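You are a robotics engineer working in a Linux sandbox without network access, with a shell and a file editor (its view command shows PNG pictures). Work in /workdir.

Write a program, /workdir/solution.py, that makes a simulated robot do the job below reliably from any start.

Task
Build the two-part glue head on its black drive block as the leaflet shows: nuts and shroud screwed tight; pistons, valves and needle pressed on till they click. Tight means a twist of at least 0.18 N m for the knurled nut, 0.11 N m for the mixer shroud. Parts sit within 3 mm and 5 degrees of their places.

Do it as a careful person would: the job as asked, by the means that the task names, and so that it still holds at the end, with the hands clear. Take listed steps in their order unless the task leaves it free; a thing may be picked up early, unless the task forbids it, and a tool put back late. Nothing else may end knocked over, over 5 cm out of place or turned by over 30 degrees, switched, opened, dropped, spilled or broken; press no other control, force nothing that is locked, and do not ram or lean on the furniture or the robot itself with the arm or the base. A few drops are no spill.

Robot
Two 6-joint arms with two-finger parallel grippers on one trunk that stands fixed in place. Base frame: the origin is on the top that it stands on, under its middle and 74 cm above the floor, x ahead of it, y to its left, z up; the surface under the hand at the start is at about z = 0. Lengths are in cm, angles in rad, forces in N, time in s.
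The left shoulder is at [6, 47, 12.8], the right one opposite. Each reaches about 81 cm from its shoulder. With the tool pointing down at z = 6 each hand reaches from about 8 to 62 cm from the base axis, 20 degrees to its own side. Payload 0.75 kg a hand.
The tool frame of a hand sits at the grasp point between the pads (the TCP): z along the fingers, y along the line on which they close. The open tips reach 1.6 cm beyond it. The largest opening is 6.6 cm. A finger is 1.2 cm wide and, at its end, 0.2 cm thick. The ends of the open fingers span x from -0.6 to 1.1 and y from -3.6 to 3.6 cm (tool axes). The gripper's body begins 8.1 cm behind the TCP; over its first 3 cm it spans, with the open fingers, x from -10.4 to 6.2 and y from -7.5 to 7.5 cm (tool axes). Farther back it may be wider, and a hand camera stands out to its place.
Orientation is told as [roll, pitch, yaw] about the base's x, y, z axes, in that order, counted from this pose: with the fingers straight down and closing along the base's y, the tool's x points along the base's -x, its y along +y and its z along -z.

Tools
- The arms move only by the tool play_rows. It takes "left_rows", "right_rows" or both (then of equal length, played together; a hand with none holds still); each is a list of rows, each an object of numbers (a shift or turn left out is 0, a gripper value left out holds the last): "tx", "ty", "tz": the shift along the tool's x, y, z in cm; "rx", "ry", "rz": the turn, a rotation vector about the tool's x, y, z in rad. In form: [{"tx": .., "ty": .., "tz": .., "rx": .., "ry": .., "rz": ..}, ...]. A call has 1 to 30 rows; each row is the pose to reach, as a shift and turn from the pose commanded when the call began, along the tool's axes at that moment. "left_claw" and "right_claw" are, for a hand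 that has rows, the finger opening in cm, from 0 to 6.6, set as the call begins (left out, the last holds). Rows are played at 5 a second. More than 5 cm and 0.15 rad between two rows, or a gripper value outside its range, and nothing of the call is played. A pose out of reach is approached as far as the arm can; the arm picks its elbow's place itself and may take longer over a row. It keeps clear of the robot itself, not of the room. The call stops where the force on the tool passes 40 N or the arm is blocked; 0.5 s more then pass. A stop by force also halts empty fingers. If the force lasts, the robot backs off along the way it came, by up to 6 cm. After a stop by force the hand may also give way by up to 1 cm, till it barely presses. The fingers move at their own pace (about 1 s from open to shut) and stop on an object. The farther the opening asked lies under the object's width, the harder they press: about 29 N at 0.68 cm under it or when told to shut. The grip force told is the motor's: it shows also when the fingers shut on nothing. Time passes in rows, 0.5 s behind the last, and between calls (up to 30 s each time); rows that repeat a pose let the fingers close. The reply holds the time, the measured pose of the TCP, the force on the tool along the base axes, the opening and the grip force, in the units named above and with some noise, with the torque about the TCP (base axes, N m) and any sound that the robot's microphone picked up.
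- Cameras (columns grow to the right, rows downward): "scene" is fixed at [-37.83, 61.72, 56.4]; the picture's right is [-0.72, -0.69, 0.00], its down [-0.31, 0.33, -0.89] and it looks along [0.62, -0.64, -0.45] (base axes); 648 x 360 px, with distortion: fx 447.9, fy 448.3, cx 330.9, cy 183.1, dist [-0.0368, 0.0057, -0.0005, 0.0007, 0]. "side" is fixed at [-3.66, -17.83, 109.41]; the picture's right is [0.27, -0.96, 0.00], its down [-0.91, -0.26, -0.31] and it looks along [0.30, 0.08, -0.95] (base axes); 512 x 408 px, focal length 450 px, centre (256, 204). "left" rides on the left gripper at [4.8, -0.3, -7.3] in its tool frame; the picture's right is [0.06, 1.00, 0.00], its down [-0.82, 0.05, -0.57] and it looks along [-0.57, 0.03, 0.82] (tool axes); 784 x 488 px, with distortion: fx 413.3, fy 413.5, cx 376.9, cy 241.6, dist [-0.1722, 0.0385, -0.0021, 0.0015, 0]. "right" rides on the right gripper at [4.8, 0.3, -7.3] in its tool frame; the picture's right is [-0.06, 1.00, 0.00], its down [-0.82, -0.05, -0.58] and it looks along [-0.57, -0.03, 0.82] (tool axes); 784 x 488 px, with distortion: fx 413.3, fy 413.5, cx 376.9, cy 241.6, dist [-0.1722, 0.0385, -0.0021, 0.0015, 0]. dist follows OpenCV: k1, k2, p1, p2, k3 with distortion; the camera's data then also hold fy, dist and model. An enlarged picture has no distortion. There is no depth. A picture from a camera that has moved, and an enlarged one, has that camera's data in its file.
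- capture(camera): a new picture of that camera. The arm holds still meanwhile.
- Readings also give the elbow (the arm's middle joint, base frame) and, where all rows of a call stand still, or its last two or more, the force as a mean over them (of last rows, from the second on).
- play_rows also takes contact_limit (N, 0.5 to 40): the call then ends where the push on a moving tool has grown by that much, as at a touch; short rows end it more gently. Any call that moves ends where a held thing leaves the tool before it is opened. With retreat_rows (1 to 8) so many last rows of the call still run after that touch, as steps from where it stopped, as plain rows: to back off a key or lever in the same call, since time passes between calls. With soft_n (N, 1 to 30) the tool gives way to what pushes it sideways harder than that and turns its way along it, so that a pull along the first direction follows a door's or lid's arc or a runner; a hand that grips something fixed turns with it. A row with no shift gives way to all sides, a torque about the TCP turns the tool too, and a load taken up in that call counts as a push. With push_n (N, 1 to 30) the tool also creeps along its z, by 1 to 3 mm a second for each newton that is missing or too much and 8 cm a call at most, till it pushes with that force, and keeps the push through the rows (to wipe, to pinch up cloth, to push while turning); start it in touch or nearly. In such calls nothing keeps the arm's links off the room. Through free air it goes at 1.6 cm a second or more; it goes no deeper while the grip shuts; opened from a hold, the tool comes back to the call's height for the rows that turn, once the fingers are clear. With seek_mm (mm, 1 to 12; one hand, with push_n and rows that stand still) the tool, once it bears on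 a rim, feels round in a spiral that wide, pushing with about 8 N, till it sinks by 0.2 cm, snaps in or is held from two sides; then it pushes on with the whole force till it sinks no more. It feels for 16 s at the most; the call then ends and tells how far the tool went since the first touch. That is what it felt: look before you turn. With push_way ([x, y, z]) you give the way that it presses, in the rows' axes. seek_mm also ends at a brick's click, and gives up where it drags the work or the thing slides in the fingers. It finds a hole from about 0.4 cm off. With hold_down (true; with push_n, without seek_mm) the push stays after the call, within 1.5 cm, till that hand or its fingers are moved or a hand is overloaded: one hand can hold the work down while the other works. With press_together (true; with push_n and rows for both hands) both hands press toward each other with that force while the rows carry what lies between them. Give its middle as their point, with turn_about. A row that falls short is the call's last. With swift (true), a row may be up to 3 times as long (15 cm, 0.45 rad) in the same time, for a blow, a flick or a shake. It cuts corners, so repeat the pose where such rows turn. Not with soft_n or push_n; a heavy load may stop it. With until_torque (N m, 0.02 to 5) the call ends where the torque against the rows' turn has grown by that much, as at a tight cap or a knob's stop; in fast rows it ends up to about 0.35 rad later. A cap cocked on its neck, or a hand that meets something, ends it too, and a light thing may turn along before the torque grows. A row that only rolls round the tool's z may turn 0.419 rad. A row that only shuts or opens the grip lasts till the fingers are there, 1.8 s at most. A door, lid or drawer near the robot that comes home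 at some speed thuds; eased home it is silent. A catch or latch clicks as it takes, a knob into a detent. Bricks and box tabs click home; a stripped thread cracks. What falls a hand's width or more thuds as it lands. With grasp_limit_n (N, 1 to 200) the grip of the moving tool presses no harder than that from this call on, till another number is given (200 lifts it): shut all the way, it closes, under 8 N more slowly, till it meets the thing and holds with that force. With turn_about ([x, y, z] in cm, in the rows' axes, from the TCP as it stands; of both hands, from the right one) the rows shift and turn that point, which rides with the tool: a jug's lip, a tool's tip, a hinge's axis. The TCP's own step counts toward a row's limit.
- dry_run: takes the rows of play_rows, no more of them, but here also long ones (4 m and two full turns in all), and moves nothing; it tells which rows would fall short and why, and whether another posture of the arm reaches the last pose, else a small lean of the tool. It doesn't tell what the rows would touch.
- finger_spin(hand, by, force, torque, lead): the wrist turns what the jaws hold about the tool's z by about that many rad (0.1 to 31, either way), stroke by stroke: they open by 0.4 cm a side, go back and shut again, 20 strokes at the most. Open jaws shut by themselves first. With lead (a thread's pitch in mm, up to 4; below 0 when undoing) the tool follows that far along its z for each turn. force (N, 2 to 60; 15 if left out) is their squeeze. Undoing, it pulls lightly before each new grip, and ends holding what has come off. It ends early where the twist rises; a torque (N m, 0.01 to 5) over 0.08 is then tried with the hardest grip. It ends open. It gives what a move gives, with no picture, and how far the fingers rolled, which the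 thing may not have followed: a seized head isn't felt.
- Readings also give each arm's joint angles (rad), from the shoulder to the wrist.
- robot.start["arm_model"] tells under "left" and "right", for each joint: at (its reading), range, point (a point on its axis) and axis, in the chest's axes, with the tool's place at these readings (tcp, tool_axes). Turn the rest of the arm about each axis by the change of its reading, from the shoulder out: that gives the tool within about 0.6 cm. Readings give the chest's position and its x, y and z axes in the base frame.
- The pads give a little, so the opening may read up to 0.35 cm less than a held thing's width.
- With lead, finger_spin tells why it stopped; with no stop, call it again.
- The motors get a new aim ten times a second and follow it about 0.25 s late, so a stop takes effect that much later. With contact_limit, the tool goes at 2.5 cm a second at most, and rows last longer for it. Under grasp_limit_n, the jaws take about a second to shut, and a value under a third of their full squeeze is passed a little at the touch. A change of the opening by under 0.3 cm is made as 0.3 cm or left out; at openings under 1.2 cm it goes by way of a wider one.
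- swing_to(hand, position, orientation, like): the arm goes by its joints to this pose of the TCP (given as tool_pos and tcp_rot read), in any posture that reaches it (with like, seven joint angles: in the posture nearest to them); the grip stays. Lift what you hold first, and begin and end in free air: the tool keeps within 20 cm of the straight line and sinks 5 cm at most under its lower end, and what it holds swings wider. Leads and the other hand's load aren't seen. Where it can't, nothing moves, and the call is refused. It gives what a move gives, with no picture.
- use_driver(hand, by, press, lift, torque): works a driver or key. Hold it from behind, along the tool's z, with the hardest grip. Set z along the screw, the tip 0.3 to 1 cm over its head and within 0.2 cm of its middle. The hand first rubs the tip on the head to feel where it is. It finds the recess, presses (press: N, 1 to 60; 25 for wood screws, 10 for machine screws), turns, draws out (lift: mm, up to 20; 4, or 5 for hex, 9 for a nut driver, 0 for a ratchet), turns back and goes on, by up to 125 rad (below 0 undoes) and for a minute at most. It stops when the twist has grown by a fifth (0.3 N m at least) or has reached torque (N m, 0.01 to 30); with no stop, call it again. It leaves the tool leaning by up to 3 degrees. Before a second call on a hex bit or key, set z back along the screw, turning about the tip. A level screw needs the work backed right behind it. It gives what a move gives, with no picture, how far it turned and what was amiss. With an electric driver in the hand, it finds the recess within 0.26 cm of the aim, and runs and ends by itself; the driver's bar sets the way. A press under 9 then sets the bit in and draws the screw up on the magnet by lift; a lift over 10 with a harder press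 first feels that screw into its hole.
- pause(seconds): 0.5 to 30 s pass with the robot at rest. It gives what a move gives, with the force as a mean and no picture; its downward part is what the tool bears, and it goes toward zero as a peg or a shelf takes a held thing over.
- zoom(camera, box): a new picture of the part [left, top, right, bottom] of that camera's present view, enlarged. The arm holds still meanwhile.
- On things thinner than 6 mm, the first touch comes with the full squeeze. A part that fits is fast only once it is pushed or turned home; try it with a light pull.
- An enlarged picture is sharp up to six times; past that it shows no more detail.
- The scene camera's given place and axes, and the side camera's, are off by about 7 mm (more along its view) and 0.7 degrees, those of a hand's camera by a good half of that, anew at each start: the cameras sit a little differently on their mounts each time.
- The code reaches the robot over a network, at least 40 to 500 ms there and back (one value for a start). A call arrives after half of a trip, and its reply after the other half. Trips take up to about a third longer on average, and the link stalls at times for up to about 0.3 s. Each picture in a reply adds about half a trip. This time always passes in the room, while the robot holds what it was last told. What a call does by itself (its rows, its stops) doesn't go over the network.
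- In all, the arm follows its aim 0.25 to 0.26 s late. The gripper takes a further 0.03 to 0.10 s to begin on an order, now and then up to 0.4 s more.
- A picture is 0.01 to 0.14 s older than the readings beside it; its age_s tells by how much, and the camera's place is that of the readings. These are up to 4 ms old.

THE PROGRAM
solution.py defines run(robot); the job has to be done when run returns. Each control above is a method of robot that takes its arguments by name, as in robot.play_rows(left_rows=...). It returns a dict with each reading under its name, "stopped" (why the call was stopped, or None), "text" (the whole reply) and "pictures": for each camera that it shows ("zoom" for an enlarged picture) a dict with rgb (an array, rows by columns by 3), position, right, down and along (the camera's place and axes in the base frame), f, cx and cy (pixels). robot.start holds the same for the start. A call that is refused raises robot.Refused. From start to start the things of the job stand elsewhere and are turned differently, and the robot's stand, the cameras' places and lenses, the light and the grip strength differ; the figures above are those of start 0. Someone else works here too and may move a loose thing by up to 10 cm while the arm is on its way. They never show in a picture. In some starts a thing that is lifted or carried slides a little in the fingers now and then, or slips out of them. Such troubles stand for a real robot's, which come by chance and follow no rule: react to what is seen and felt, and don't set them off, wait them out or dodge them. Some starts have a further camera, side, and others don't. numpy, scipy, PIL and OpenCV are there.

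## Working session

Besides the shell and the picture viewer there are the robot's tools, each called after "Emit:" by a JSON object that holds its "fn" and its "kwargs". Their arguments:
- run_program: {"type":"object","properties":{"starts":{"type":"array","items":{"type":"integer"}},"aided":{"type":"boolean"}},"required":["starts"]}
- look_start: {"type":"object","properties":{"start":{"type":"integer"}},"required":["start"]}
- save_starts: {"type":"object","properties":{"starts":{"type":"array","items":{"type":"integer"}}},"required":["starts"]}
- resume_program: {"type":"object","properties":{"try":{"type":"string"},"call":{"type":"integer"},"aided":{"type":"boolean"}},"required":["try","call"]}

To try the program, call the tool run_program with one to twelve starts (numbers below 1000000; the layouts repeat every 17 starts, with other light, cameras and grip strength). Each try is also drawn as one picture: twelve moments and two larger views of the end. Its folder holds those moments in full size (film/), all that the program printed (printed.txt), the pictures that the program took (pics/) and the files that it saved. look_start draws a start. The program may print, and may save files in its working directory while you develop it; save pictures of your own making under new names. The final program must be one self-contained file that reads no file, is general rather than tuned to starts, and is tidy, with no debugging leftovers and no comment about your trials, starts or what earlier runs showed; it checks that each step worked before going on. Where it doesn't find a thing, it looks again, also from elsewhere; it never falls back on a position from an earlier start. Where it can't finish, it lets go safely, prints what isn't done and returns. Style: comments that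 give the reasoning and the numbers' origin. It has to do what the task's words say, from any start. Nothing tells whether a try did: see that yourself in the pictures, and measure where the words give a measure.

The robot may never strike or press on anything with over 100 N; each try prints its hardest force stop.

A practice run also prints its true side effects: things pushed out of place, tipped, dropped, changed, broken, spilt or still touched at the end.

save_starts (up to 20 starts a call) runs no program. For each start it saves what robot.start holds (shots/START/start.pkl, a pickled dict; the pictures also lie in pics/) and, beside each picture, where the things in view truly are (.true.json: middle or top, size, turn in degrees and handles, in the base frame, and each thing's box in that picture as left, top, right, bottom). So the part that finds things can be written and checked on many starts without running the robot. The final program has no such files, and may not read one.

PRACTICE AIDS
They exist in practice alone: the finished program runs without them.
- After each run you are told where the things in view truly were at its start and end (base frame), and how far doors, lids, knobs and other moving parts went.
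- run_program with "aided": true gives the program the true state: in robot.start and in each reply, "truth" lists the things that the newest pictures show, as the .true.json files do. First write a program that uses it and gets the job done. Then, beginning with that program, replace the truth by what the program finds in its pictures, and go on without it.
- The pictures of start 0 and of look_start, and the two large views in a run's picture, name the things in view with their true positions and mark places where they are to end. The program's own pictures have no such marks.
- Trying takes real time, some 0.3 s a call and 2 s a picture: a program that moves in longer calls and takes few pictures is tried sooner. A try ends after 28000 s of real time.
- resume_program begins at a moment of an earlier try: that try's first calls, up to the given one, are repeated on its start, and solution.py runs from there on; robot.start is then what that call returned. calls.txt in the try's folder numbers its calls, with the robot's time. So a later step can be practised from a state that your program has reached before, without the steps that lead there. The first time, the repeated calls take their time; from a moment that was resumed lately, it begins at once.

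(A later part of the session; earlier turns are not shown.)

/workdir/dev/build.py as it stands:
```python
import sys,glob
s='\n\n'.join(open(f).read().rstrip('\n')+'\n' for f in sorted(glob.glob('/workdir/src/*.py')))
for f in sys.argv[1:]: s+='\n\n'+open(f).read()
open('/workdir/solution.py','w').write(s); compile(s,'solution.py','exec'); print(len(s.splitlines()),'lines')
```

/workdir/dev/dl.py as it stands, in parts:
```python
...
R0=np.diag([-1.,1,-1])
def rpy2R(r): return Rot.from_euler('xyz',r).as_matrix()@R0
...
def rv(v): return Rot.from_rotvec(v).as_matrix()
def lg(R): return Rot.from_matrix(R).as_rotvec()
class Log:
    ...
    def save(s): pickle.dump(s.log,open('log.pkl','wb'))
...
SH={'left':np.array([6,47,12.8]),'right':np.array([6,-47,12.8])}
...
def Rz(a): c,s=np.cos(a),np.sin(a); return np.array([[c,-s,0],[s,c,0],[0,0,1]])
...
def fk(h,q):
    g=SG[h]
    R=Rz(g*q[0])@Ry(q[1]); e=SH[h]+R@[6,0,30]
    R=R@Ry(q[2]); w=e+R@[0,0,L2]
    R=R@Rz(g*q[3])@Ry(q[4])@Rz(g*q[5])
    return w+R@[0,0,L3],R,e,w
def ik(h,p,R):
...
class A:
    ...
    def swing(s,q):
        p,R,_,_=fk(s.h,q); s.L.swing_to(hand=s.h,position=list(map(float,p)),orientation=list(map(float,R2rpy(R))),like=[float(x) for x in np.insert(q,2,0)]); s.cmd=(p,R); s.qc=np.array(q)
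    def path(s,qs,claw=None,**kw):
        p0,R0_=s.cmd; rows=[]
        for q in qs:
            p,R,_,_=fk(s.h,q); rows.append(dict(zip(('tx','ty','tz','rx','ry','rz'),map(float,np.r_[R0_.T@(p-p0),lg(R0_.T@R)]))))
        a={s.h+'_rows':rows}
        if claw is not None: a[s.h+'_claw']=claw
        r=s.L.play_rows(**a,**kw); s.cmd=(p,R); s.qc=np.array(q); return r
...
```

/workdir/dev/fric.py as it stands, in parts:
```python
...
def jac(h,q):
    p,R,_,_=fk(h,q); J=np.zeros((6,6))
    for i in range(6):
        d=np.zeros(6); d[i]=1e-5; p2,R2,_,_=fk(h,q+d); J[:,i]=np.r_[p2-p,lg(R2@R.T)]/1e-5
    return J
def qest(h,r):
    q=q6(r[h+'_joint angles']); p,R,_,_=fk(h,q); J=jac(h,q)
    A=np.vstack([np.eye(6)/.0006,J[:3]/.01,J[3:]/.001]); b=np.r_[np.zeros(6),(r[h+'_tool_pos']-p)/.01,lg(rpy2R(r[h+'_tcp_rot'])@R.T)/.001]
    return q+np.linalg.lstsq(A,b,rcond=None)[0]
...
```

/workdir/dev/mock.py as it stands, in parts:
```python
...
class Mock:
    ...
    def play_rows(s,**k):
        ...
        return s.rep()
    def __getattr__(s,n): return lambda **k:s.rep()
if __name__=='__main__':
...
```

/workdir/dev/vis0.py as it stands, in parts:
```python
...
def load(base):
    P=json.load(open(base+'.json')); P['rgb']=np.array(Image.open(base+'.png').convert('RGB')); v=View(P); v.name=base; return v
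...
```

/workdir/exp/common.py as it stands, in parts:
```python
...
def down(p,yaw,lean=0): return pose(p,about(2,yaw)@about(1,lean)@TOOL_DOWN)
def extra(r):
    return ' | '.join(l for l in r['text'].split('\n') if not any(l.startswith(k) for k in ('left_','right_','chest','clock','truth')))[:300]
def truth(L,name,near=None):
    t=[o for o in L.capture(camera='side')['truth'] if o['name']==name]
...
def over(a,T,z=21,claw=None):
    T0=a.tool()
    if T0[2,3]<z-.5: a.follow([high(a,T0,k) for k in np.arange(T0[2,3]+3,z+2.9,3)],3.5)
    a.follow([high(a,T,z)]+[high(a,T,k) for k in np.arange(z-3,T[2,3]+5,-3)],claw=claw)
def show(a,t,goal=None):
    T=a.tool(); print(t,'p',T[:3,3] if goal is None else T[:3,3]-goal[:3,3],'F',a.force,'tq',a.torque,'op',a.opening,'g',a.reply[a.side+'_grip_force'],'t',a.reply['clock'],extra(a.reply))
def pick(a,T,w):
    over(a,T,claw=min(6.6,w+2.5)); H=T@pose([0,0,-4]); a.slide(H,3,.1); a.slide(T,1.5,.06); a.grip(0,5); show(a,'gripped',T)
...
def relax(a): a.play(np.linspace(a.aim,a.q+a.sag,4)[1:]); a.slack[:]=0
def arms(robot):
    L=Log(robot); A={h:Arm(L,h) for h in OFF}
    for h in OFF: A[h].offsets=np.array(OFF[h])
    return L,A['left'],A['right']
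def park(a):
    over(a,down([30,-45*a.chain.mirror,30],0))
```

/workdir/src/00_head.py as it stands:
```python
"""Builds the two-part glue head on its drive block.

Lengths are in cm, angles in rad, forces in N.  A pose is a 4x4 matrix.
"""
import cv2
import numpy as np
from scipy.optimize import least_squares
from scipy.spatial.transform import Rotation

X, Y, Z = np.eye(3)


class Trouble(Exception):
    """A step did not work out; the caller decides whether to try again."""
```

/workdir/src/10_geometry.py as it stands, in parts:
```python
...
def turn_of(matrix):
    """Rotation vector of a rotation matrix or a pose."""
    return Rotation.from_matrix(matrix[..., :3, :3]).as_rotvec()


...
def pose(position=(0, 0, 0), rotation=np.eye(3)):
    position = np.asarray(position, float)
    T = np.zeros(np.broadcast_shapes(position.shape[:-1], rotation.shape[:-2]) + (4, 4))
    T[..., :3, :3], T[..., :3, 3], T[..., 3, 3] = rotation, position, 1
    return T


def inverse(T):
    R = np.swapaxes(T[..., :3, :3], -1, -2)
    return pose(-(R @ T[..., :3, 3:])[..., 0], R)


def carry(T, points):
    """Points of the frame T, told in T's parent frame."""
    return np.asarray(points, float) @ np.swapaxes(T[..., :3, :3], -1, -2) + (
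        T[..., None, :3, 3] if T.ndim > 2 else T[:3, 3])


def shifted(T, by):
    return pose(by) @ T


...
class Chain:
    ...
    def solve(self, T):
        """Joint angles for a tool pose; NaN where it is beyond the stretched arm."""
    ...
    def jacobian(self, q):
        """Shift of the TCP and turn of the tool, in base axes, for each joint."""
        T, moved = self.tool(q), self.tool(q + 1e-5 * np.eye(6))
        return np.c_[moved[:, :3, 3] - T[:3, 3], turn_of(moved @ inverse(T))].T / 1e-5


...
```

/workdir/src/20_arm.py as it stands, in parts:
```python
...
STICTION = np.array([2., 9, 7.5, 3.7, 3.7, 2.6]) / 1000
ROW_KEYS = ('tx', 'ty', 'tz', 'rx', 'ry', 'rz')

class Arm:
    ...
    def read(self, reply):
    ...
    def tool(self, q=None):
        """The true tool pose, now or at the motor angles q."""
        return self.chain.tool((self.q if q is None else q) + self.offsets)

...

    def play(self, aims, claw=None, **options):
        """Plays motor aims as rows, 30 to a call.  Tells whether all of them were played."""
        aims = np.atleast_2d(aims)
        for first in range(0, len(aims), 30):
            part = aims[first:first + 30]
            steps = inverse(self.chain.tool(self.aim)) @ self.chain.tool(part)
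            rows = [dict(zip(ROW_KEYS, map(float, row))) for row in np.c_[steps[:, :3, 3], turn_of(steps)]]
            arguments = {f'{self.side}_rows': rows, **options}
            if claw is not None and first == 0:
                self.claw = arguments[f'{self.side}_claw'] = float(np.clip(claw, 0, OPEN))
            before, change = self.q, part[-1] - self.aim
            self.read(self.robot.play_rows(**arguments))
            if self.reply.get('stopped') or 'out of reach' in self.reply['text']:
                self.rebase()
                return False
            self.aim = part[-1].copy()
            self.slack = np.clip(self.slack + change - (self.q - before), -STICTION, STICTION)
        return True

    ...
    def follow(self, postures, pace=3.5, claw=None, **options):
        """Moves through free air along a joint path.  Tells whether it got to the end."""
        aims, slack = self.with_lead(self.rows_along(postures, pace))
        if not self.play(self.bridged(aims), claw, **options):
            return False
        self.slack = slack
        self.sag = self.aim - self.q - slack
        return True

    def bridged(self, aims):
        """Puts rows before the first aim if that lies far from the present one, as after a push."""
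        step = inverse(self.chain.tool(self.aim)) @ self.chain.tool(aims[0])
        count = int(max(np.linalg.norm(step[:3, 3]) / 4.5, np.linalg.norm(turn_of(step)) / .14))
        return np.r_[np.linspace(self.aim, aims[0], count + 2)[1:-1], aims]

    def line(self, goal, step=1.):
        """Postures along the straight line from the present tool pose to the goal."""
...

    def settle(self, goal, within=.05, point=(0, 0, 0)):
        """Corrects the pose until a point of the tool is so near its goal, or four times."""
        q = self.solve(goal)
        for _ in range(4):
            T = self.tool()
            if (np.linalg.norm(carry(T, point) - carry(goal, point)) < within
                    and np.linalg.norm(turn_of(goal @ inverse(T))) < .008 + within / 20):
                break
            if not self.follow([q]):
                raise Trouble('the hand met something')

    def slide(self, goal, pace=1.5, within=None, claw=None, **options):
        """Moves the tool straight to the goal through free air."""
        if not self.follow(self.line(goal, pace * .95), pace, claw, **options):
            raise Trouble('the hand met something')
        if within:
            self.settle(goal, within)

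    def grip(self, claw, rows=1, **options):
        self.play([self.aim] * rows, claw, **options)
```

```bash
cd /workdir; cat > dev/showlog.py <<'E'
import sys,glob; sys.path.insert(0,'/workdir/dev')
from fric import *
np.set_printoptions(precision=1,suppress=True,linewidth=220)
L=pickle.load(open(glob.glob('runs/%s*/log.pkl'%sys.argv[1])[0],'rb')); last=dict(L[0][2]); lo,hi=int(sys.argv[2]),int(sys.argv[3])
for i,(n,a,d) in enumerate(L):
    old=dict(last); last.update(d)
    if n=='play_rows' and lo<=i<=hi:
        h='left' if 'left_rows' in a else 'right'; r=a[h+'_rows'][-1]; v=np.array([r.get(x,0) for x in ('tx','ty','tz','rx','ry','rz')])
        R=rpy2R(old[h+'_tcp_rot']); q=qest(h,old); dq=np.linalg.solve(jac(h,q),np.r_[R@v[:3],R@v[3:]])
        print(i,h[0],len(a[h+'_rows']),'cmd mm',R@v[:3]*10,'moved',(np.array(last[h+'_tool_pos'])-old[h+'_tool_pos'])*10,'dqc',dq*1e3,'dq',(qest(h,last)-q)*1e3,'F',last[h+'_contact_force'],{k:v for k,v in a.items() if 'rows' not in k} or '')
E
python3 dev/showlog.py 015 5 22; python3 dev/showlog.py 015 54 64
```

```text
5 l 1 cmd mm [ 1.  -6.2 10.1] moved [-0.7 -3.7  6.5] dqc [ 10.2  -0.9 -33.7 -12.1  15.9  -3.3] dq [  7.7  -5.  -13.7  -6.6   6.1  -4.2] F [1.3, -2.6, -6.1] 
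6 l 1 cmd mm [  0.8   1.5 -10.2] moved [ 0.9 -1.6  2.8] dqc [-5.8 21.8 -4.5  7.5  2.   4.4] dq [ 0.2 -0.4 -8.8  0.4  2.8  2.4] F [-6.6, 8.2, -1.6] 
7 l 1 cmd mm [-2.2  4.2 -7.7] moved [-0.1  1.6 -1. ] dqc [-2.2  4.2 19.   2.3 -1.7 -4.5] dq [-4.   0.1  3.5  6.4  2.1 -4. ] F [-0.9, 0.6, 1.9] 
8 l 1 cmd mm [ 0.5 -1.6 -2.3] moved [ 1.6  0.1 -1.3] dqc [  5.9   4.5  -1.  -12.7  -8.6   7.7] dq [ 0.8  1.7  1.  -8.8 -5.7  2. ] F [0.0, 0.3, 3.2] 
9 l 3 cmd mm [ -2.5  -0.6 -41.4] moved [ -2.2  -1.5 -40.4] dqc [   0.8   33.5   79.2   10.4 -106.7    1.9] dq [  4.1  42.2  60.2   3.2 -99.6   6.9] F [1.3, -1.0, 3.5] 
10 l 1 cmd mm [ 2.6  2.6 -0.8] moved [ 1.6  2.  -1.8] dqc [ -6.9   0.4   2.2   0.4  -0.5 -11.5] dq [-5.2 -0.1  6.5  1.5 -5.4 -7.2] F [0.4, -1.6, 2.9] 
11 l 1 cmd mm [-0.1 -3.7  5.1] moved [-0.1 -0.8  2.1] dqc [  6.4   0.5 -19.1  -5.4  12.3   3.7] dq [  1.5   2.3 -11.6  -1.5  12.2   0.1] F [-8.5, 11.8, 0.5] 
12 l 1 cmd mm [-1.6  0.9  2.3] moved [-1.6  0.4 -3.1] dqc [  0.8 -16.4  22.6   1.8 -14.7   3.3] dq [  1.9  -0.8  12.4   0.2 -11.4   0.4] F [8.3, -11.3, 1.4] 
13 l 1 cmd mm [ 3.9 -1.9  8.1] moved [ 1.6 -1.6  5. ] dqc [ -4.1  -4.6 -19.8   0.8  11.5   0.3] dq [ -1.2   0.3 -18.    1.4  15.   -0.8] F [-3.4, 4.8, -2.9] 
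14 l 5 cmd mm [0. 0. 0.] moved [ 0.6 -0.6  1. ] dqc [-0. -0.  0.  0.  0.  0.] dq [-0.5 -0.  -3.5  0.6  0.4  0.9] F [1.7, -2.5, 1.0] {'left_claw': 0.0}
15 l 8 cmd mm [ -0.4  -2.3 205.3] moved [  1.   -1.  200.5] dqc [   3.4 -347.6  -63.6   -3.   265.9   -6.9] dq [  -1.1 -121.9 -454.2    2.   438.2   -1.9] F [13.5, -17.5, 6.8] 
16 l 8 cmd mm [-131.6   61.9 -110.6] moved [-132.5   60.5  -97.6] dqc [  148.5 -1006.4  2188.4   -69.9 -1025.1   437.8] dq [ 174.2 -402.2  978.5  -12.2 -443.6  507.7] F [0.6, 0.4, 2.6] 
17 l 2 cmd mm [  2.3  -0.3 -39.8] moved [  3.7  -0.3 -40. ] dqc [ -11.3   45.1   72.7   14.9 -108.9  -12.3] dq [  -9.9   51.5   64.3    6.5 -110.4   -7.1] F [0.0, -1.1, 3.4] 
18 l 1 cmd mm [-2.2 -3.7  3.4] moved [-2.9  0.  -2.2] dqc [  7.9   1.6 -14.8   2.   11.6  -2.1] dq [ 0.5  5.6  0.  12.3  5.8 -8.1] F [-2.6, 4.6, -1.7] 
19 l 1 cmd mm [ 3.3 -2.2 10. ] moved [ 1.3 -1.1  1.1] dqc [  3.4 -22.5  -3.4 -17.7  -7.4  11.5] dq [  5.3  -0.5  -3.7 -14.7  -2.3   9.8] F [1.0, -0.7, -4.7] 
20 l 1 cmd mm [-2.2  4.8 -2.4] moved [0.3 0.  0.2] dqc [-6.  -3.6 15.  11.6  4.1 -8.6] dq [-2.7 -0.2 -0.2  4.1 -0.1 -5.1] F [4.5, -9.8, -2.6] 
21 l 1 cmd mm [-1.8  1.1  0.3] moved [-1.   1.9  0.6] dqc [ 2.4 -3.2  3.9  0.2  3.7  5.9] dq [ 0.1 -5.4  6.4 -0.2  1.1  0.1] F [5.0, -10.0, -1.6] 
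56 r 3 cmd mm [  2.1  -4.5 -18.2] moved [  1.7  -2.4 -12.1] dqc [ -2.    4.6  52.5 -12.3 -39.   -1.1] dq [ -2.7  -1.1  42.5  -5.  -37.4  -3.4] F [3.5, 11.9, 11.8] 
57 r 10 cmd mm [0. 0. 0.] moved [0. 0. 0.] dqc [-0. -0. -0.  0. -0. -0.] dq [-0.1 -0.9  1.7  0.1 -2.  -1.5] F [3.5, 10.7, 11.4] {'push_n': 8}
58 r 10 cmd mm [0. 0. 0.] moved [ 0.5  0.8 -0.5] dqc [-0. -0. -0.  0. -0. -0.] dq [  0.2 -19.1  36.6  -1.3 -40.7  -3.5] F [-0.2, 0.5, 23.1] {'push_n': 20}
59 r 3 cmd mm [0. 0. 0.] moved [ 0.2  0.4 -0.1] dqc [-0. -0. -0.  0. -0. -0.] dq [ 0.1 -0.3  0.9 -0.5 -4.  -0.2] F [0.2, -0.3, 22.8] 
60 r 3 cmd mm [0. 0. 0.] moved [ 0.4 -0.1  0. ] dqc [-0. -0. -0.  0. -0. -0.] dq [-0.1  0.1 -0.1 -1.9  0.1  0. ] F [1.8, 3.2, 1.3] {'right_claw': 4.0}
61 r 4 cmd mm [-6.1  1.5 48.2] moved [-3.7 -1.3 25.3] dqc [   8.8    2.8 -167.     7.3  194.8   12.2] dq [   4.    48.9 -173.9    4.5  187.2   11.8] F [-6.1, -18.0, -4.1] 
62 r 4 cmd mm [ -2.9  -3.  125. ] moved [ -3.5  -2.3 115.4] dqc [   3.  -265.8   70.3    0.   -14.8   -1.2] dq [   5.6 -153.4 -105.    -2.6   72.3    3.6] F [7.2, 21.5, 8.0] 
63 r 20 cmd mm [  46.9 -482.5  106.5] moved [  49.2 -486.1  105.1] dqc [ -325.8 -2839.3  4711.1  -146.2 -1781.8  1218.4] dq [-1095.5 -1040.9  1003.7   -23.8   131.9   462.7] F [5.8, 0.8, 4.3] 
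```

```bash
cd /workdir; python3 - <<'E'
s=open('src/20_arm.py').read()
i=s.index('    def settle'); j=s.index('    def grip')
s=s[:i]+'''    def slide(self, goal, pace=1.5, claw=None, **options):
        """Moves the tool straight to the goal through free air."""
        if not self.follow(self.line(goal, pace * .95), pace, claw, **options):
            raise Trouble('the hand met something')

    def miss(self, goal, point):
        """How far a point of the tool, and its turn, are from where the goal has them."""
        T = self.tool()
        return np.r_[carry(goal, point) - carry(T, point), turn_of(goal @ inverse(T))]

    def nudge(self, goal, point, way):
        """One small correction that puts sideways accuracy first.

        Turning a big joint round means crossing its whole friction band, which spoils more than it
        mends; so those only go on the way they last went, and the others make up for them.
        """
        J = self.chain.jacobian(self.q + self.offsets)
        J[:3] += np.cross(J[3:].T, self.tool()[:3, :3] @ point).T
        weight = np.diag([0, 0, 0, 150., 150, 150])
        weight[:3, :3] = 50 * np.eye(3) - 42 * np.outer(way, way)
        one_way = np.sign(self.slack) * [0, 1, 1, 0, 1, 0]
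        step = lsq_linear(np.r_[weight @ J, np.eye(6) * 60], np.r_[weight @ self.miss(goal, point), np.zeros(6)],
                          (np.where(one_way > 0, 0, -np.inf), np.where(one_way < 0, 0, np.inf))).x
        if not self.follow([self.q + step] * 2):
            raise Trouble('the hand met something')

    def creep(self, goal, within, point=np.zeros(3), way=-Z, **options):
        """Arrives at the goal along `way`, in ever smaller steps that each mend the last one's error."""
        if self.miss(goal, point)[:3] @ way > 1.1:
            self.slide(shifted(goal, -.7 * way), **options)
        for left in (.35, .12, .04, 0, 0):
            miss = self.miss(goal, point)[:3]
            along = miss @ way
            if np.linalg.norm(miss - along * way) < within and along < .1 + within:
                break
            self.nudge(shifted(goal, -min(left, max(along - .1, 0)) * way), point, way)

    def press(self, force, way=-Z, point=np.zeros(3), rows=4):
        """Pushes with about this force from where the tool stands."""
        J = self.chain.jacobian(self.q)
        load = np.r_[way, np.cross(self.tool()[:3, :3] @ point, way)] * force
        goal = self.q + self.sag + J.T @ load / 100 / STIFFNESS
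        return self.play(np.r_[np.linspace(self.aim, goal, rows + 1)[1:], [goal] * 2])

    def relax(self):
        """Takes the strain out of the arm, so that it doesn't jump when the fingers open."""
        self.play(self.bridged(np.linspace(self.aim, self.q + self.sag, 3)[1:]))
        self.slack = np.zeros(6)

'''+s[j:]
s=s.replace('''ROW_KEYS =''','''# N m per rad by which each joint gives way, found from the force readings.
STIFFNESS = np.array([43., 265, 227, 78, 37, 10.4])
ROW_KEYS =''')
s=s.replace('''**options):
        """Moves through free air along a joint path.  Tells whether it got to the end."""''','''free=True, **options):
        """Moves along a joint path.  Tells whether it got to the end.

        In free air, what is left between aim and reading is the sag, which is kept for the next move.
        """''').replace('''        self.sag = self.aim - self.q - slack
''','''        if free:
            self.sag = self.aim - self.q - slack
''')
open('src/20_arm.py','w').write(s)
s=open('src/00_head.py').read().replace('import least_squares','import least_squares, lsq_linear'); open('src/00_head.py','w').write(s)
s=open('exp/common.py').read()
s=s.replace("for l in r['text'].split('\\n') if not","for l in r['text'].split('\\n') if 'joints allow' not in l and not")
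i=s.index('def pick'); j=s.index('def arms')
s=s[:i]+'''def pick(a,T,w,z=21):
    over(a,T,z,claw=min(6.6,w+2.5)); a.slide(T@pose([0,0,-4]),3); a.robot.capture(camera=a.side); a.creep(T,.1,way=T[:3,2]); a.grip(0,5); show(a,'gripped',T)
def seen(a,name,near):
    t=[o for o in a.robot.capture(camera=a.side)['truth'] if o['name']==name]; t.sort(key=lambda o:np.linalg.norm(np.array(o['centre'])-near))
    return t[0]
def aimfix(a,name,G,C,h):
    """hover h above G, shift G so that the part's true centre comes to C"""
    over(a,shifted(G,Z*h)); a.slide(shifted(G,Z*h),3); o=seen(a,name,C+Z*h); T=a.tool()
    inhand=carry(inverse(T),np.array(o['centre'])); G2=shifted(G,C-carry(G,inhand)); print('  fix',name,G2[:3,3]-G[:3,3],'tilt',o['tilt'],'yaw',o['yaw']); return G2
def put(a,name,G,C,depth,forces,off=0*X,w=5,h=2):
    G=aimfix(a,name,G,C,depth+h); n=len(a.robot.log); a.creep(shifted(G,Z*(depth+.1)+off),.04); show(a,'entry(%d)'%(len(a.robot.log)-n),G)
    a.follow(a.line(shifted(G,off),.38),.4,free=False); show(a,'down',G)
    for F in forces:
        a.press(F); show(a,F,G)
        if 'heard' in a.reply['text']: break
    return G
def leave(a,name,C,w,up=5):
    a.relax(); a.grip(w,3); a.slide(a.tool()@pose([0,0,-up]),2); o=seen(a,name,C); print('  end',name,np.array(o['centre'])-C,o['tilt'],o['yaw'])
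'''+s[j:]
open('exp/common.py','w').write(s)
E
cat > exp/e2.py <<'E'
def run(robot):
    L,l,r=arms(robot)
    try:
        park(l); park(r)
        pick(l,down([37.3,3.2,1.9],-1.9),2.7); C=B+[0,2.1,5.5]
        put(l,'large piston',down(C+Z,-1.57),C,1,(6,10,14,18,22)); leave(l,'large piston',C,4.5); park(l)
        pick(r,down([21.5,-24.3,1.9],1.3),1.9); C=B+[0,-2.1,5.5]
        G=put(r,'small piston',down(C+Z,1.57),C,1,(),off=X*.3)
        r.relax(); r.play([r.aim]*3,push_n=18,seek_mm=5); show(r,'seek',G)
        L.swing_to
        r.play([r.aim]*2); show(r,'hold',G)
        r.aim=r.q+r.sag+r.chain.jacobian(r.q)[:3].T@(-Z*r.force[2])/100/STIFFNESS
        leave(r,'small piston',C,3.5); print('sag',r.sag*1e3); park(r)
        pick(l,down([24.3,27.1,4.6],-1.2),3.6); C=B+[0,2.1,5.9]
        put(l,'resin barrel',down(C+Z*2.1,-1.57),C,3,(5,10)); leave(l,'resin barrel',C,5.5); park(l)
        pick(r,down([27.6,-9.9,4.6],1.4),2.8); C=B+[0,-2.1,5.9]
        put(r,'hardener barrel',down(C+Z*2.1,1.57),C,3,(5,10),off=X*.15); leave(r,'hardener barrel',C,4.5); park(r)
        pick(l,down([36.1,24.6,2.3],np.radians(-119)),4.0); C=B+[0,0,10.9]
        put(l,'manifold',down(C-Z*.7,-1.5708),C,3.2,(5,10)); leave(l,'manifold',C,6,7); park(l)
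    finally: L.save()
E
sed -i 's/^def seen(a,name,near):/def seen(a,name,near):\n    if hasattr(a.robot.r,"trace"): return dict(centre=near,tilt=0,yaw=0)/' exp/common.py
python3 dev/build.py exp/common.py exp/e2.py; python3 dev/mock.py 1 | tail -3
```

```text
377 lines
10 p [-0.63 -0.09 -0.37] F [0. 0. 0.] tq [0. 0. 0.] op 0.0 g 0 t 218.00000000000017 
  end manifold [0. 0. 0.] 0 0
calls 132 t 227.50000000000017
```

Emit:
{"fn": "run_program", "kwargs": {"starts": [1], "aided": true}}

```text
start 1: the program ran to its end; ended at 203 s after 121 calls; force stops 0; side effects: none; picture: runs/016_start1/film.png
truly, at the start (base frame, cm): resin barrel middle [24.3, 27.1, 2.5], turned 97.0 degrees; hardener barrel middle [27.6, -9.9, 2.5], turned -47.0 degrees; manifold middle [36.1, 24.6, 3.0], turned -119.0 degrees; mixer tube middle [16.4, 0.7, 3.4], turned 49.0 degrees; large piston middle [37.3, 3.2, 0.9], turned 49.0 degrees; small piston middle [21.5, -24.3, 0.9], turned -148.0 degrees; knurled nut middle [13.5, 18.4, 1.1], turned 78.0 degrees; check valve middle [37.5, -28.0, 0.7], turned -54.0 degrees; knurled nut middle [13.3, -29.0, 1.1], turned -14.0 degrees; check valve middle [9.0, 2.0, 0.7], turned 77.0 degrees; mixer shroud middle [21.8, -13.3, 1.4], turned 55.0 degrees; dosing needle middle [39.3, 9.0, 0.6], turned -179.0 degrees; push fitting middle [57.1, -45.4, 1.8], turned -92.0 degrees; push fitting middle [57.1, -40.3, 1.8], turned -89.0 degrees; leaflet middle [54.3, 7.5, 13.3], turned -94.0 degrees; push fitting middle [57.1, -35.3, 1.8], turned -94.0 degrees
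truly, at the end (base frame, cm): resin barrel middle [24.5, 9.2, 5.9], turned 75.0 degrees; hardener barrel middle [24.4, 4.9, 5.9], turned -26.0 degrees; manifold middle [24.5, 7.0, 10.9], turned -90.0 degrees; mixer tube middle [16.4, 0.7, 3.4], turned 49.0 degrees; large piston middle [24.5, 9.1, 5.5], turned 68.0 degrees; small piston middle [26.5, 3.5, 4.3], turned -134.0 degrees; knurled nut middle [13.5, 18.4, 1.1], turned 78.0 degrees; check valve middle [37.5, -28.0, 0.7], turned -54.0 degrees; knurled nut middle [13.3, -29.0, 1.1], turned -14.0 degrees; check valve middle [9.0, 2.0, 0.7], turned 77.0 degrees; mixer shroud middle [21.8, -13.3, 1.4], turned 55.0 degrees; dosing needle middle [39.3, 9.0, 0.6], turned -179.0 degrees; push fitting middle [57.1, -45.4, 1.8], turned -92.0 degrees; push fitting middle [57.1, -40.3, 1.8], turned -89.0 degrees; push fitting middle [57.1, -35.3, 1.8], turned -94.0 degrees; spare fitting bin middle [59.0, -40.0, 3.5], turned -88.0 degrees
 [0.16 0.02 0.06] F [-0.6  1.  14.7] tq [-0.03 -0.17 -0.04] op 2.59 g 32.8 t 33.1 
22 p [ 0.2   0.04 -0.03] F [-0.3  2.3 18. ] tq [-0.03 -0.03 -0.04] op 2.59 g 33.1 t 34.9 heard: snap
  end large piston [0. 0. 0.] 0 0
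gripped p [-0.04 -0.05  0.05] F [-0.2  1.   4.2] tq [ 0.    0.04 -0.06] op 1.79 g 32.6 t 54.5 
  fix small piston [ 0.24 -0.3  -0.83] tilt 0 yaw 0
entry(6) p [0.2  0.08 1.96] F [ 0.1  4.7 19.3] tq [-0.46  0.22  0.07] op 1.8 g 33.0 t 67.0 
down p [0.26 0.52 0.49] F [ -7.1 -14.2  21.1] tq [0.15 0.08 0.02] op 1.78 g 32.4 t 68.8 
seek p [ 0.59 -0.48  0.47] F [-0.7  5.6  8.4] tq [0.13 0.13 0.  ] op 1.7 g 33.3 t 82.1 the right tool went since the first touch: [0.36, -0.99, -0.02]
hold p [ 0.59 -0.48  0.47] F [-0.9  4.8  8.1] tq [ 0.    0.16 -0.02] op 1.7 g 32.7 t 83.2 
  end small piston [0. 0. 0.] 0 0
sag [  9.56  11.91  15.94  14.88 -20.9    1.71]
gripped p [0.1  0.07 0.07] F [ 1.8 -2.5  6.2] tq [ 0.17  0.24 -0.02] op 3.38 g 33.7 t 104.0 
  fix resin barrel [ 0.31 -0.04  0.17] tilt 0 yaw 0
entry(4) p [0.   0.04 3.16] F [-0.7  2.   2.5] tq [ 0.27 -0.01 -0.03] op 3.38 g 33.1 t 113.1 
down p [-0.02  0.11  0.08] F [-0.5  2.6  5.5] tq [ 0.26  0.15 -0.01] op 3.38 g 32.9 t 115.6 
5 p [-0.02  0.11  0.06] F [-2.8  3.7  1. ] tq [-0.31 -0.02  0.04] op 3.38 g 33.5 t 117.4 
10 p [-0.02  0.11  0.06] F [-1.9  2.2  7.7] tq [-0.12 -0.01  0.01] op 3.38 g 33.0 t 119.3 
  end resin barrel [0. 0. 0.] 0 0
gripped p [-0.06 -0.07  0.15] F [-1.9 -3.   3.4] tq [0.17 0.02 0.01] op 2.64 g 33.1 t 137.8 
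  fix hardener barrel [ 0.25 -0.71 -0.85] tilt 0 yaw 0
entry(6) p [0.18 0.08 3.22] F [ 2.3  6.9 -1.1] tq [-0.2   0.19  0.  ] op 2.63 g 32.8 t 148.9 
down p [0.15 0.58 2.5 ] F [ 2.9 11.  20.9] tq [-0.25 -0.04  0.03] op 2.63 g 33.4 t 151.4 
5 p [0.17 0.61 2.51] F [ 3.5 12.5  5.4] tq [-0.17  0.04 -0.01] op 2.62 g 33.1 t 153.2 
10 p [0.15 0.57 2.5 ] F [ 4.9 13.5 10. ] tq [-0.18 -0.02  0.06] op 2.62 g 33.0 t 155.1 
  end hardener barrel [0. 0. 0.] 0 0
gripped p [ 0.1  -0.09 -0.08] F [-0.7  1.3  2.4] tq [-0.05 -0.22 -0.01] op 3.96 g 32.9 t 179.4 
  fix manifold [ 0.14 -0.02  0.08] tilt 0 yaw 0
entry(3) p [0.02 0.02 3.34] F [ 0.  -1.   1.5] tq [ 0.22  0.04 -0.01] op 3.96 g 32.6 t 187.5 
down p [ 0.04 -0.06 -0.03] F [ 0.7 -2.3  1.2] tq [0.26 0.08 0.03] op 3.96 g 33.0 t 189.9 
5 p [ 0.06 -0.09 -0.13] F [-3.3  3.4 -2.4] tq [-0.1  -0.13  0.03] op 3.96 g 33.0 t 191.8 
10 p [ 0.04 -0.09 -0.2 ] F [-1.7  4.   5.9] tq [-0.31 -0.02  0.03] op 3.96 g 32.8 t 193.6 
  end manifold [0. 0. 0.] 0 0
```

```bash
cd /workdir; head -22 runs/016*/printed.txt; cat runs/016*/calls.txt | wc -l
```

```text
gripped p [-0.01 -0.08  0.01] F [-3.1  4.5  2.3] tq [ 0.07 -0.07  0.  ] op 2.59 g 32.9 t 14.0 
  fix large piston [ 0.06  0.06 -0.04] tilt 0 yaw 0
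entry(5) p [-0.01 -0.01  0.95] F [-0.2  2.2  1.2] tq [-0.16 -0.16 -0.03] op 2.59 g 32.8 t 24.4 
down p [ 0.18 -0.    0.33] F [ 1.  -0.2  2. ] tq [0.19 0.02 0.  ] op 2.59 g 32.7 t 25.7 
6 p [0.16 0.01 0.27] F [-1.6  5.2 -0.8] tq [-0.16 -0.2   0.02] op 2.59 g 32.5 t 27.5 
10 p [0.15 0.01 0.12] F [-2.   4.4  2.2] tq [-0.26 -0.15  0.01] op 2.59 g 32.9 t 29.4 
14 p [0.15 0.02 0.09] F [-2.   5.   8.4] tq [-0.26 -0.28  0.  ] op 2.59 g 33.2 t 31.2 
18 p [0.16 0.02 0.06] F [-0.6  1.  14.7] tq [-0.03 -0.17 -0.04] op 2.59 g 32.8 t 33.1 
22 p [ 0.2   0.04 -0.03] F [-0.3  2.3 18. ] tq [-0.03 -0.03 -0.04] op 2.59 g 33.1 t 34.9 heard: snap
  end large piston [0. 0. 0.] 0 0
gripped p [-0.04 -0.05  0.05] F [-0.2  1.   4.2] tq [ 0.    0.04 -0.06] op 1.79 g 32.6 t 54.5 
  fix small piston [ 0.24 -0.3  -0.83] tilt 0 yaw 0
entry(6) p [0.2  0.08 1.96] F [ 0.1  4.7 19.3] tq [-0.46  0.22  0.07] op 1.8 g 33.0 t 67.0 
down p [0.26 0.52 0.49] F [ -7.1 -14.2  21.1] tq [0.15 0.08 0.02] op 1.78 g 32.4 t 68.8 
seek p [ 0.59 -0.48  0.47] F [-0.7  5.6  8.4] tq [0.13 0.13 0.  ] op 1.7 g 33.3 t 82.1 the right tool went since the first touch: [0.36, -0.99, -0.02]
hold p [ 0.59 -0.48  0.47] F [-0.9  4.8  8.1] tq [ 0.    0.16 -0.02] op 1.7 g 32.7 t 83.2 
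  end small piston [0. 0. 0.] 0 0
sag [  9.56  11.91  15.94  14.88 -20.9    1.71]
gripped p [0.1  0.07 0.07] F [ 1.8 -2.5  6.2] tq [ 0.17  0.24 -0.02] op 3.38 g 33.7 t 104.0 
  fix resin barrel [ 0.31 -0.04  0.17] tilt 0 yaw 0
entry(4) p [0.   0.04 3.16] F [-0.7  2.   2.5] tq [ 0.27 -0.01 -0.03] op 3.38 g 33.1 t 113.1 
down p [-0.02  0.11  0.08] F [-0.5  2.6  5.5] tq [ 0.26  0.15 -0.01] op 3.38 g 32.9 t 115.6 
121
```

```bash
cd /workdir; sed -i 's/hasattr(a.robot.r,"trace")/type(a.robot.r).__name__=="Mock"/' exp/common.py; grep -n "" runs/016*/calls.txt | sed -n '36,52p' | tr '\n' ';'; echo; python3 dev/showlog.py 016 4 17;  python3 dev/showlog.py 016 36 47
```

```text
36:36 56.6 s play_rows;37:37 59.8 s play_rows;38:38 60.9 s play_rows;39:39 61.7 s play_rows;40:40 62.8 s play_rows;41:41 63.8 s play_rows;42:42 64.8 s play_rows;43:43 65.9 s play_rows;44:44 67.0 s play_rows;45:45 68.8 s play_rows;46:46 69.9 s play_rows;47:47 82.1 s play_rows;48:48 83.2 s play_rows;49:49 84.2 s play_rows;50:50 86.1 s play_rows;51:51 87.3 s play_rows;52:52 89.0 s play_rows;
4 l 1 cmd mm [  1.3   1.7 -13.1] moved [  1.    4.4 -26.5] dqc [ -14.2  -31.4  100.1   27.7 -104.1    1.8] dq [-15.6  -1.4  92.1  24.4 -96.   -2.2] F [12.6, -16.4, -2.2] 
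6 l 3 cmd mm [ -2.3  -0.5 -38.8] moved [ -0.5  -2.5 -21.1] dqc [  8.3  33.9  69.6 -10.7 -97.1   1.4] dq [  4.4   4.7  62.8  -1.4 -94.6   2.2] F [0.5, -0.6, 3.4] 
7 l 2 cmd mm [ -0.4   0.4 -11.5] moved [ -1.7   1.4 -14.1] dqc [ 0.8 20.8  1.5 -1.6 -9.3 -3.7] dq [  3.6  20.8  10.2  -7.1 -14.2  -3.7] F [-7.0, 8.5, 0.8] 
8 l 2 cmd mm [ 2.  -0.8 -1.1] moved [ 1.2 -2.2 -1.1] dqc [ -6.5   2.   -0.1  11.8 -10.1   7.6] dq [ -3.5   2.2  -0.4  11.6 -12.5   5.1] F [-1.3, 1.2, 2.9] 
9 l 5 cmd mm [0. 0. 0.] moved [0.2 0.  0. ] dqc [-0. -0.  0.  0.  0.  0.] dq [-1.1  0.1 -0.2  2.  -0.3  1.6] F [-3.1, 4.5, 2.3] {'left_claw': 0.0}
10 l 7 cmd mm [ -2.2   0.  223. ] moved [  1.6  -2.5 205.7] dqc [   3.6 -372.5  -81.2   -5.1  328.    -5.3] dq [   0.9  -37.7 -629.6   -0.2  573.6    6.6] F [3.7, -4.4, -3.5] 
11 l 8 cmd mm [-133.6   67.5  -88.5] moved [-132.3   68.2  -73.1] dqc [  141.7 -1644.7  3397.4   -77.8 -1626.3   382.5] dq [ 164.8 -522.2 1100.1  -13.5 -484.5  482.4] F [0.5, -1.0, 3.5] 
12 l 2 cmd mm [  1.3  -8.3 -55.5] moved [  2.8  -7.5 -56.1] dqc [   1.5   69.4   91.7   11.5 -151.1    4.8] dq [  -0.2   81.2   77.1    7.1 -151.2    1.7] F [0.9, -0.7, 2.7] 
13 l 1 cmd mm [  1.4   0.7 -12. ] moved [ -0.2  -0.1 -12.3] dqc [  0.4  15.7  19.1  -8.8 -31.9  -3.8] dq [  1.3  15.4  20.7  -0.6 -35.3   1.5] F [0.5, -1.2, 3.7] 
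14 l 2 cmd mm [ 0.9  0.4 -3.1] moved [ 0.1  0.2 -2.6] dqc [-1.6  5.7  2.4 -1.6 -5.1 -4.4] dq [ 0.   2.3  5.4 -1.2 -8.3 -5.2] F [0.3, 0.3, 4.0] 
15 l 2 cmd mm [ 0.6  0.1 -2.9] moved [-0.3  0.7 -4.7] dqc [-2.2  6.1  1.1  2.1 -4.2  7.4] dq [-0.  11.9 -0.5 -0.2  1.5  5.6] F [-1.9, 3.6, 1.6] 
16 l 2 cmd mm [ 0.9 -0.6 -0.1] moved [ 1.  -0.1 -0.5] dqc [-1.2 -0.  -0.  -0.2 -4.8 -7.3] dq [-0.3  0.7  0.3 -3.5 -3.3 -0.1] F [0.5, -0.9, 2.3] 
17 l 2 cmd mm [-1.6 -1.3  0. ] moved [-0.5 -0.8 -0.5] dqc [ 0.9 -0.  -0.   8.9 -2.1 -1.7] dq [ 0.5 -0.1  1.8  3.2 -5.3 -0. ] F [-0.2, 2.2, 1.2] 
36 r 7 cmd mm [ -4.7   0.7 219.4] moved [ -2.2  -1.1 212.2] dqc [  11.9 -606.6 -239.3    9.   820.6  -11.7] dq [   1.6 -279.3 -484.5    4.6  762.9  -10. ] F [0.3, 1.0, -5.3] 
37 r 13 cmd mm [ 33.7 289.2 -98.3] moved [ 31.9 292.9 -84. ] dqc [ 493.2  862.9 -459.8    5.8 -376.6  224.5] dq [  254.4  1090.9 -1281.4     2.7   195.6   -19.6] F [0.3, 3.0, 4.6] 
38 r 2 cmd mm [  5.1  -3.2 -41.8] moved [  3.8  -3.9 -59.7] dqc [  -7.1 -129.4  384.4  -10.2 -281.1   14.8] dq [  -6.7  -36.9  268.6   -6.5 -223.7   16.1] F [8.6, 23.0, 0.6] 
39 r 1 cmd mm [  1.7   0.4 -12. ] moved [  1.4  -0.7 -10.2] dqc [ -6.6  -9.6  57.5  10.6 -64.  -20.7] dq [ -3.5 -15.8  62.9   1.8 -64.8 -10.7] F [6.8, 21.2, 0.8] 
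40 r 2 cmd mm [ 1.7  0.6 -4.4] moved [ 0.7  1.6 -0.1] dqc [ -2.9  -0.4  15.5   1.1 -23.2  -4.6] dq [ -1.4  -6.3  12.    3.2 -20.9  -5.6] F [7.0, 18.6, 2.8] 
41 r 2 cmd mm [ 1.9 -1.4 -6.4] moved [0.1 0.1 0. ] dqc [ -1.9  -0.7  22.7  -6.  -22.2  -0.3] dq [ -0.7 -13.2  24.3   1.9 -25.4  -6.7] F [4.4, 15.2, 8.4] 
42 r 2 cmd mm [ 1.3 -1.4 -6.8] moved [0. 0. 0.] dqc [ -1.3  -0.7  24.1  -5.1 -23.3  10.4] dq [  1.3 -10.4  19.   -3.6 -19.1   5.7] F [2.3, 10.9, 12.2] 
43 r 2 cmd mm [ 0.6 -1.1 -6.9] moved [-0.2 -0.2  0. ] dqc [ -2.3  -0.8  24.7   1.7 -24.4   0.9] dq [  0.1 -11.7  21.3   0.1 -21.3   1.3] F [1.7, 7.3, 16.6] 
44 r 2 cmd mm [ 0.9 -1.1 -6.6] moved [ 0.1  0.1 -0.3] dqc [ -2.5  -0.8  23.7   0.9 -24.3  -1.6] dq [ -0.1  -9.8  19.3   0.2 -21.   -0. ] F [0.1, 4.7, 19.3] 
45 r 6 cmd mm [  1.4  -0.  -24.9] moved [  0.6   4.4 -14.6] dqc [ -2.8  84.2 -71.2   0.9  62.4  -2.8] dq [  0.4  70.4 -80.6   3.7  54.3  -0.1] F [-7.1, -14.2, 21.1] 
46 r 2 cmd mm [-1.9  5.1  7.7] moved [-0.1  0.1  0. ] dqc [ 4.8 -9.9 -7.1  4.4 -9.   0.9] dq [-0.2  3.7 -6.9  1.3  6.9 -2.8] F [-2.8, -5.2, 22.4] 
47 r 3 cmd mm [0. 0. 0.] moved [  3.3 -10.   -0.2] dqc [-0. -0. -0.  0. -0. -0.] dq [-14.7 -32.   59.9   7.2 -20.7 -35. ] F [-0.7, 5.6, 8.4] {'push_n': 18, 'seek_mm': 5}
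```

```bash
cd /workdir; cat > solution.py <<'E'
import sys,re; sys.path.insert(0,'/workdir/dev')
from dl import *
def run(robot):
    L=Log(robot); rec=[]; rng=np.random.default_rng(2)
    try:
        q=np.array([0,-.3,1.7,0,1.5,0.]); A_={h:A(L,h) for h in SH}
        for a in A_.values(): a.swing(q)
        def both(t):
            q=A_['left'].qc; n=int(max(3,np.ceil(np.linalg.norm(fk('left',t)[0]-fk('left',q)[0])/3),np.ceil(abs(t-q).sum()/.14))); qs=[q+(t-q)*(i+1)/n for i in range(n)]+[t]
            for k in range(0,len(qs),30):
                kw={}
                for h,a in A_.items():
                    p0,R0_=a.cmd; kw[h+'_rows']=[dict(zip(('tx','ty','tz','rx','ry','rz'),map(float,np.r_[R0_.T@(fk(h,x)[0]-p0),lg(R0_.T@fk(h,x)[1])]))) for x in qs[k:k+30]]
                    a.qc=qs[k:k+30][-1]; a.cmd=fk(h,a.qc)[:2]
                r=L.play_rows(**kw)
            for h in SH: rec.append((h,0,q,t,{k:v for k,v in r.items() if k.startswith(h)},r['text'] if r['stopped'] else ''))
        for rr,z in ((25,14),(25,30),(33,22),(40,13),(40,28),(46,20),(51,14),(50,24),(55,15),(35,14),(45,15),(30,18)):
            while True:
                R=rv(np.r_[rng.normal(0,.35,2),0])@Rz(rng.uniform(-.8,.8))@R0; p=SH['right']*[1,1,0]+[rr,-2,z+20]+R[:,2]*20
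                s=[x for x in ik('right',p,R) if .4<x[4]<2 and abs(x[3])<1.3 and x[2]>.45]
                if s and (p+R@[-11,0,-10])[2]>15 and p[0]<62: break
            q=s[0]; sg=rng.choice([-1,1],6)*.05
            for t in (q-sg,q,q+sg,q): both(t)
    finally: L.save(); pickle.dump(rec,open('rec.pkl','wb'))
E
sed -i 's/    def __getattr__(s,n): return/    def swing_to(s,hand,like,**k): s.q[hand]=q6(like); return s.rep()\n    def __getattr__(s,n): return/' dev/mock.py; timeout 100 python3 dev/mock.py 1 | tail -3
```

```text
calls 50 t 219.99999999999977
```

Emit:
{"fn": "run_program", "kwargs": {"starts": [1,6,7], "aided": true}}

```text
start 1: the program ran to its end; ended at 101 s after 50 calls; force stops 0; side effects: none; picture: runs/017_start1/film.png
truly, at the start (base frame, cm): resin barrel middle [24.3, 27.1, 2.5], turned 97.0 degrees; hardener barrel middle [27.6, -9.9, 2.5], turned -47.0 degrees; manifold middle [36.1, 24.6, 3.0], turned -119.0 degrees; mixer tube middle [16.4, 0.7, 3.4], turned 49.0 degrees; large piston middle [37.3, 3.2, 0.9], turned 49.0 degrees; small piston middle [21.5, -24.3, 0.9], turned -148.0 degrees; knurled nut middle [13.5, 18.4, 1.1], turned 78.0 degrees; check valve middle [37.5, -28.0, 0.7], turned -54.0 degrees; knurled nut middle [13.3, -29.0, 1.1], turned -14.0 degrees; check valve middle [9.0, 2.0, 0.7], turned 77.0 degrees; mixer shroud middle [21.8, -13.3, 1.4], turned 55.0 degrees; dosing needle middle [39.3, 9.0, 0.6], turned -179.0 degrees; push fitting middle [57.1, -45.4, 1.8], turned -92.0 degrees; push fitting middle [57.1, -40.3, 1.8], turned -89.0 degrees; leaflet middle [54.3, 7.5, 13.3], turned -94.0 degrees; push fitting middle [57.1, -35.3, 1.8], turned -94.0 degrees
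truly, at the end (base frame, cm): resin barrel middle [24.3, 27.1, 2.5], turned 97.0 degrees; hardener barrel middle [27.6, -9.9, 2.5], turned -47.0 degrees; manifold middle [36.1, 24.6, 3.0], turned -119.0 degrees; mixer tube middle [16.4, 0.7, 3.4], turned 49.0 degrees; large piston middle [37.3, 3.2, 0.9], turned 49.0 degrees; small piston middle [21.5, -24.3, 0.9], turned -148.0 degrees; knurled nut middle [13.5, 18.4, 1.1], turned 78.0 degrees; check valve middle [37.5, -28.0, 0.7], turned -54.0 degrees; knurled nut middle [13.3, -29.0, 1.1], turned -14.0 degrees; check valve middle [9.0, 2.0, 0.7], turned 77.0 degrees; mixer shroud middle [21.8, -13.3, 1.4], turned 55.0 degrees; dosing needle middle [39.3, 9.0, 0.6], turned -179.0 degrees; push fitting middle [57.1, -45.4, 1.8], turned -92.0 degrees; push fitting middle [57.1, -40.3, 1.8], turned -89.0 degrees; parts box middle [61.7, 48.4, 2.3], turned -87.0 degrees; push fitting middle [60.9, -44.9, 1.8], turned -85.0 degrees

start 6: the program ran to its end; ended at 98 s after 50 calls; force stops 0; side effects: none; picture: runs/017_start6/film.png
truly, at the start (base frame, cm): resin barrel middle [15.7, 25.0, 2.5], turned -27.0 degrees; hardener barrel middle [37.7, -26.2, 2.5], turned 15.0 degrees; manifold middle [32.0, 20.5, 3.0], turned -111.0 degrees; mixer tube middle [32.2, 1.2, 3.4], turned -9.0 degrees; large piston middle [11.5, 17.3, 0.9], turned -115.0 degrees; small piston middle [8.8, -2.2, 0.9], turned 152.0 degrees; knurled nut middle [15.0, 7.9, 1.1], turned 82.0 degrees; check valve middle [27.9, -12.3, 0.7], turned -141.0 degrees; knurled nut middle [26.7, -44.5, 1.1], turned 102.0 degrees; check valve middle [35.9, -7.6, 0.7], turned -40.0 degrees; mixer shroud middle [33.8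, -17.3, 1.4], turned 93.0 degrees; dosing needle middle [27.4, 3.8, 0.6], turned -154.0 degrees; leaflet middle [53.0, -5.0, 13.3], turned -90.0 degrees; peg board middle [30.0, -29.5, 0.9], turned -90.0 degrees; parts box middle [56.7, 33.3, 2.3], turned -87.0 degrees; parts box middle [57.1, 44.8, 2.3], turned -90.0 degrees
truly, at the end (base frame, cm): resin barrel middle [15.7, 25.0, 2.5], turned -27.0 degrees; hardener barrel middle [37.7, -26.2, 2.5], turned 15.0 degrees; manifold middle [32.0, 20.5, 3.0], turned -111.0 degrees; mixer tube middle [32.2, 1.2, 3.4], turned -9.0 degrees; large piston middle [11.5, 17.3, 0.9], turned -115.0 degrees; small piston middle [8.8, -2.2, 0.9], turned 152.0 degrees; knurled nut middle [15.0, 7.9, 1.1], turned 82.0 degrees; check valve middle [27.9, -12.3, 0.7], turned -141.0 degrees; knurled nut middle [26.7, -44.5, 1.1], turned 102.0 degrees; check valve middle [35.9, -7.6, 0.7], turned -40.0 degrees; mixer shroud middle [33.8, -17.3, 1.4], turned 93.0 degrees; dosing needle middle [27.4, 3.8, 0.6], turned -154.0 degrees; push fitting middle [52.1, -50.3, 1.8], turned -94.0 degrees; push fitting middle [52.1, -55.3, 1.8], turned -89.0 degrees; spare fitting bin middle [54.0, -55.0, 3.5], turned -88.0 degrees; push fitting middle [52.1, -60.4, 1.8], turned -92.0 degrees

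start 7: the program ran to its end; ended at 102 s after 50 calls; force stops 0; side effects: none; picture: runs/017_start7/film.png
truly, at the start (base frame, cm): resin barrel middle [27.4, 24.4, 2.5], turned -67.0 degrees; hardener barrel middle [42.4, -27.3, 2.5], turned 55.0 degrees; manifold middle [25.8, 12.2, 3.0], turned 104.0 degrees; mixer tube middle [22.7, -11.6, 3.4], turned -126.0 degrees; large piston middle [21.3, 35.4, 0.9], turned -171.0 degrees; small piston middle [10.9, 11.8, 0.9], turned -35.0 degrees; knurled nut middle [6.1, 26.6, 1.1], turned 77.0 degrees; check valve middle [28.2, 0.5, 0.7], turned 102.0 degrees; knurled nut middle [35.9, -24.9, 1.1], turned -14.0 degrees; check valve middle [22.6, -38.5, 0.7], turned 124.0 degrees; mixer shroud middle [23.1, -28.1, 1.4], turned 170.0 degrees; dosing needle middle [7.2, -31.1, 0.6], turned 61.0 degrees; leaflet middle [50.4, 1.3, 13.3], turned -96.0 degrees; peg board middle [30.0, -19.5, 0.9], turned -90.0 degrees
truly, at the end (base frame, cm): resin barrel middle [27.4, 24.4, 2.5], turned -67.0 degrees; hardener barrel middle [42.4, -27.3, 2.5], turned 55.0 degrees; manifold middle [25.8, 12.2, 3.0], turned 104.0 degrees; mixer tube middle [22.7, -11.6, 3.4], turned -126.0 degrees; large piston middle [21.3, 35.4, 0.9], turned -171.0 degrees; small piston middle [10.9, 11.8, 0.9], turned -35.0 degrees; knurled nut middle [6.1, 26.6, 1.1], turned 77.0 degrees; check valve middle [28.2, 0.5, 0.7], turned 102.0 degrees; knurled nut middle [35.9, -24.9, 1.1], turned -14.0 degrees; check valve middle [22.6, -38.5, 0.7], turned 124.0 degrees; mixer shroud middle [23.1, -28.1, 1.4], turned 170.0 degrees; dosing needle middle [7.2, -31.1, 0.6], turned 61.0 degrees; push fitting middle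 [52.1, -50.4, 1.8], turned -92.0 degrees; push fitting middle [52.1, -45.3, 1.8], turned -89.0 degrees; spare fitting bin middle [54.0, -45.0, 3.5], turned -88.0 degrees; push fitting middle [55.8, -49.9, 1.8], turned -85.0 degrees
```

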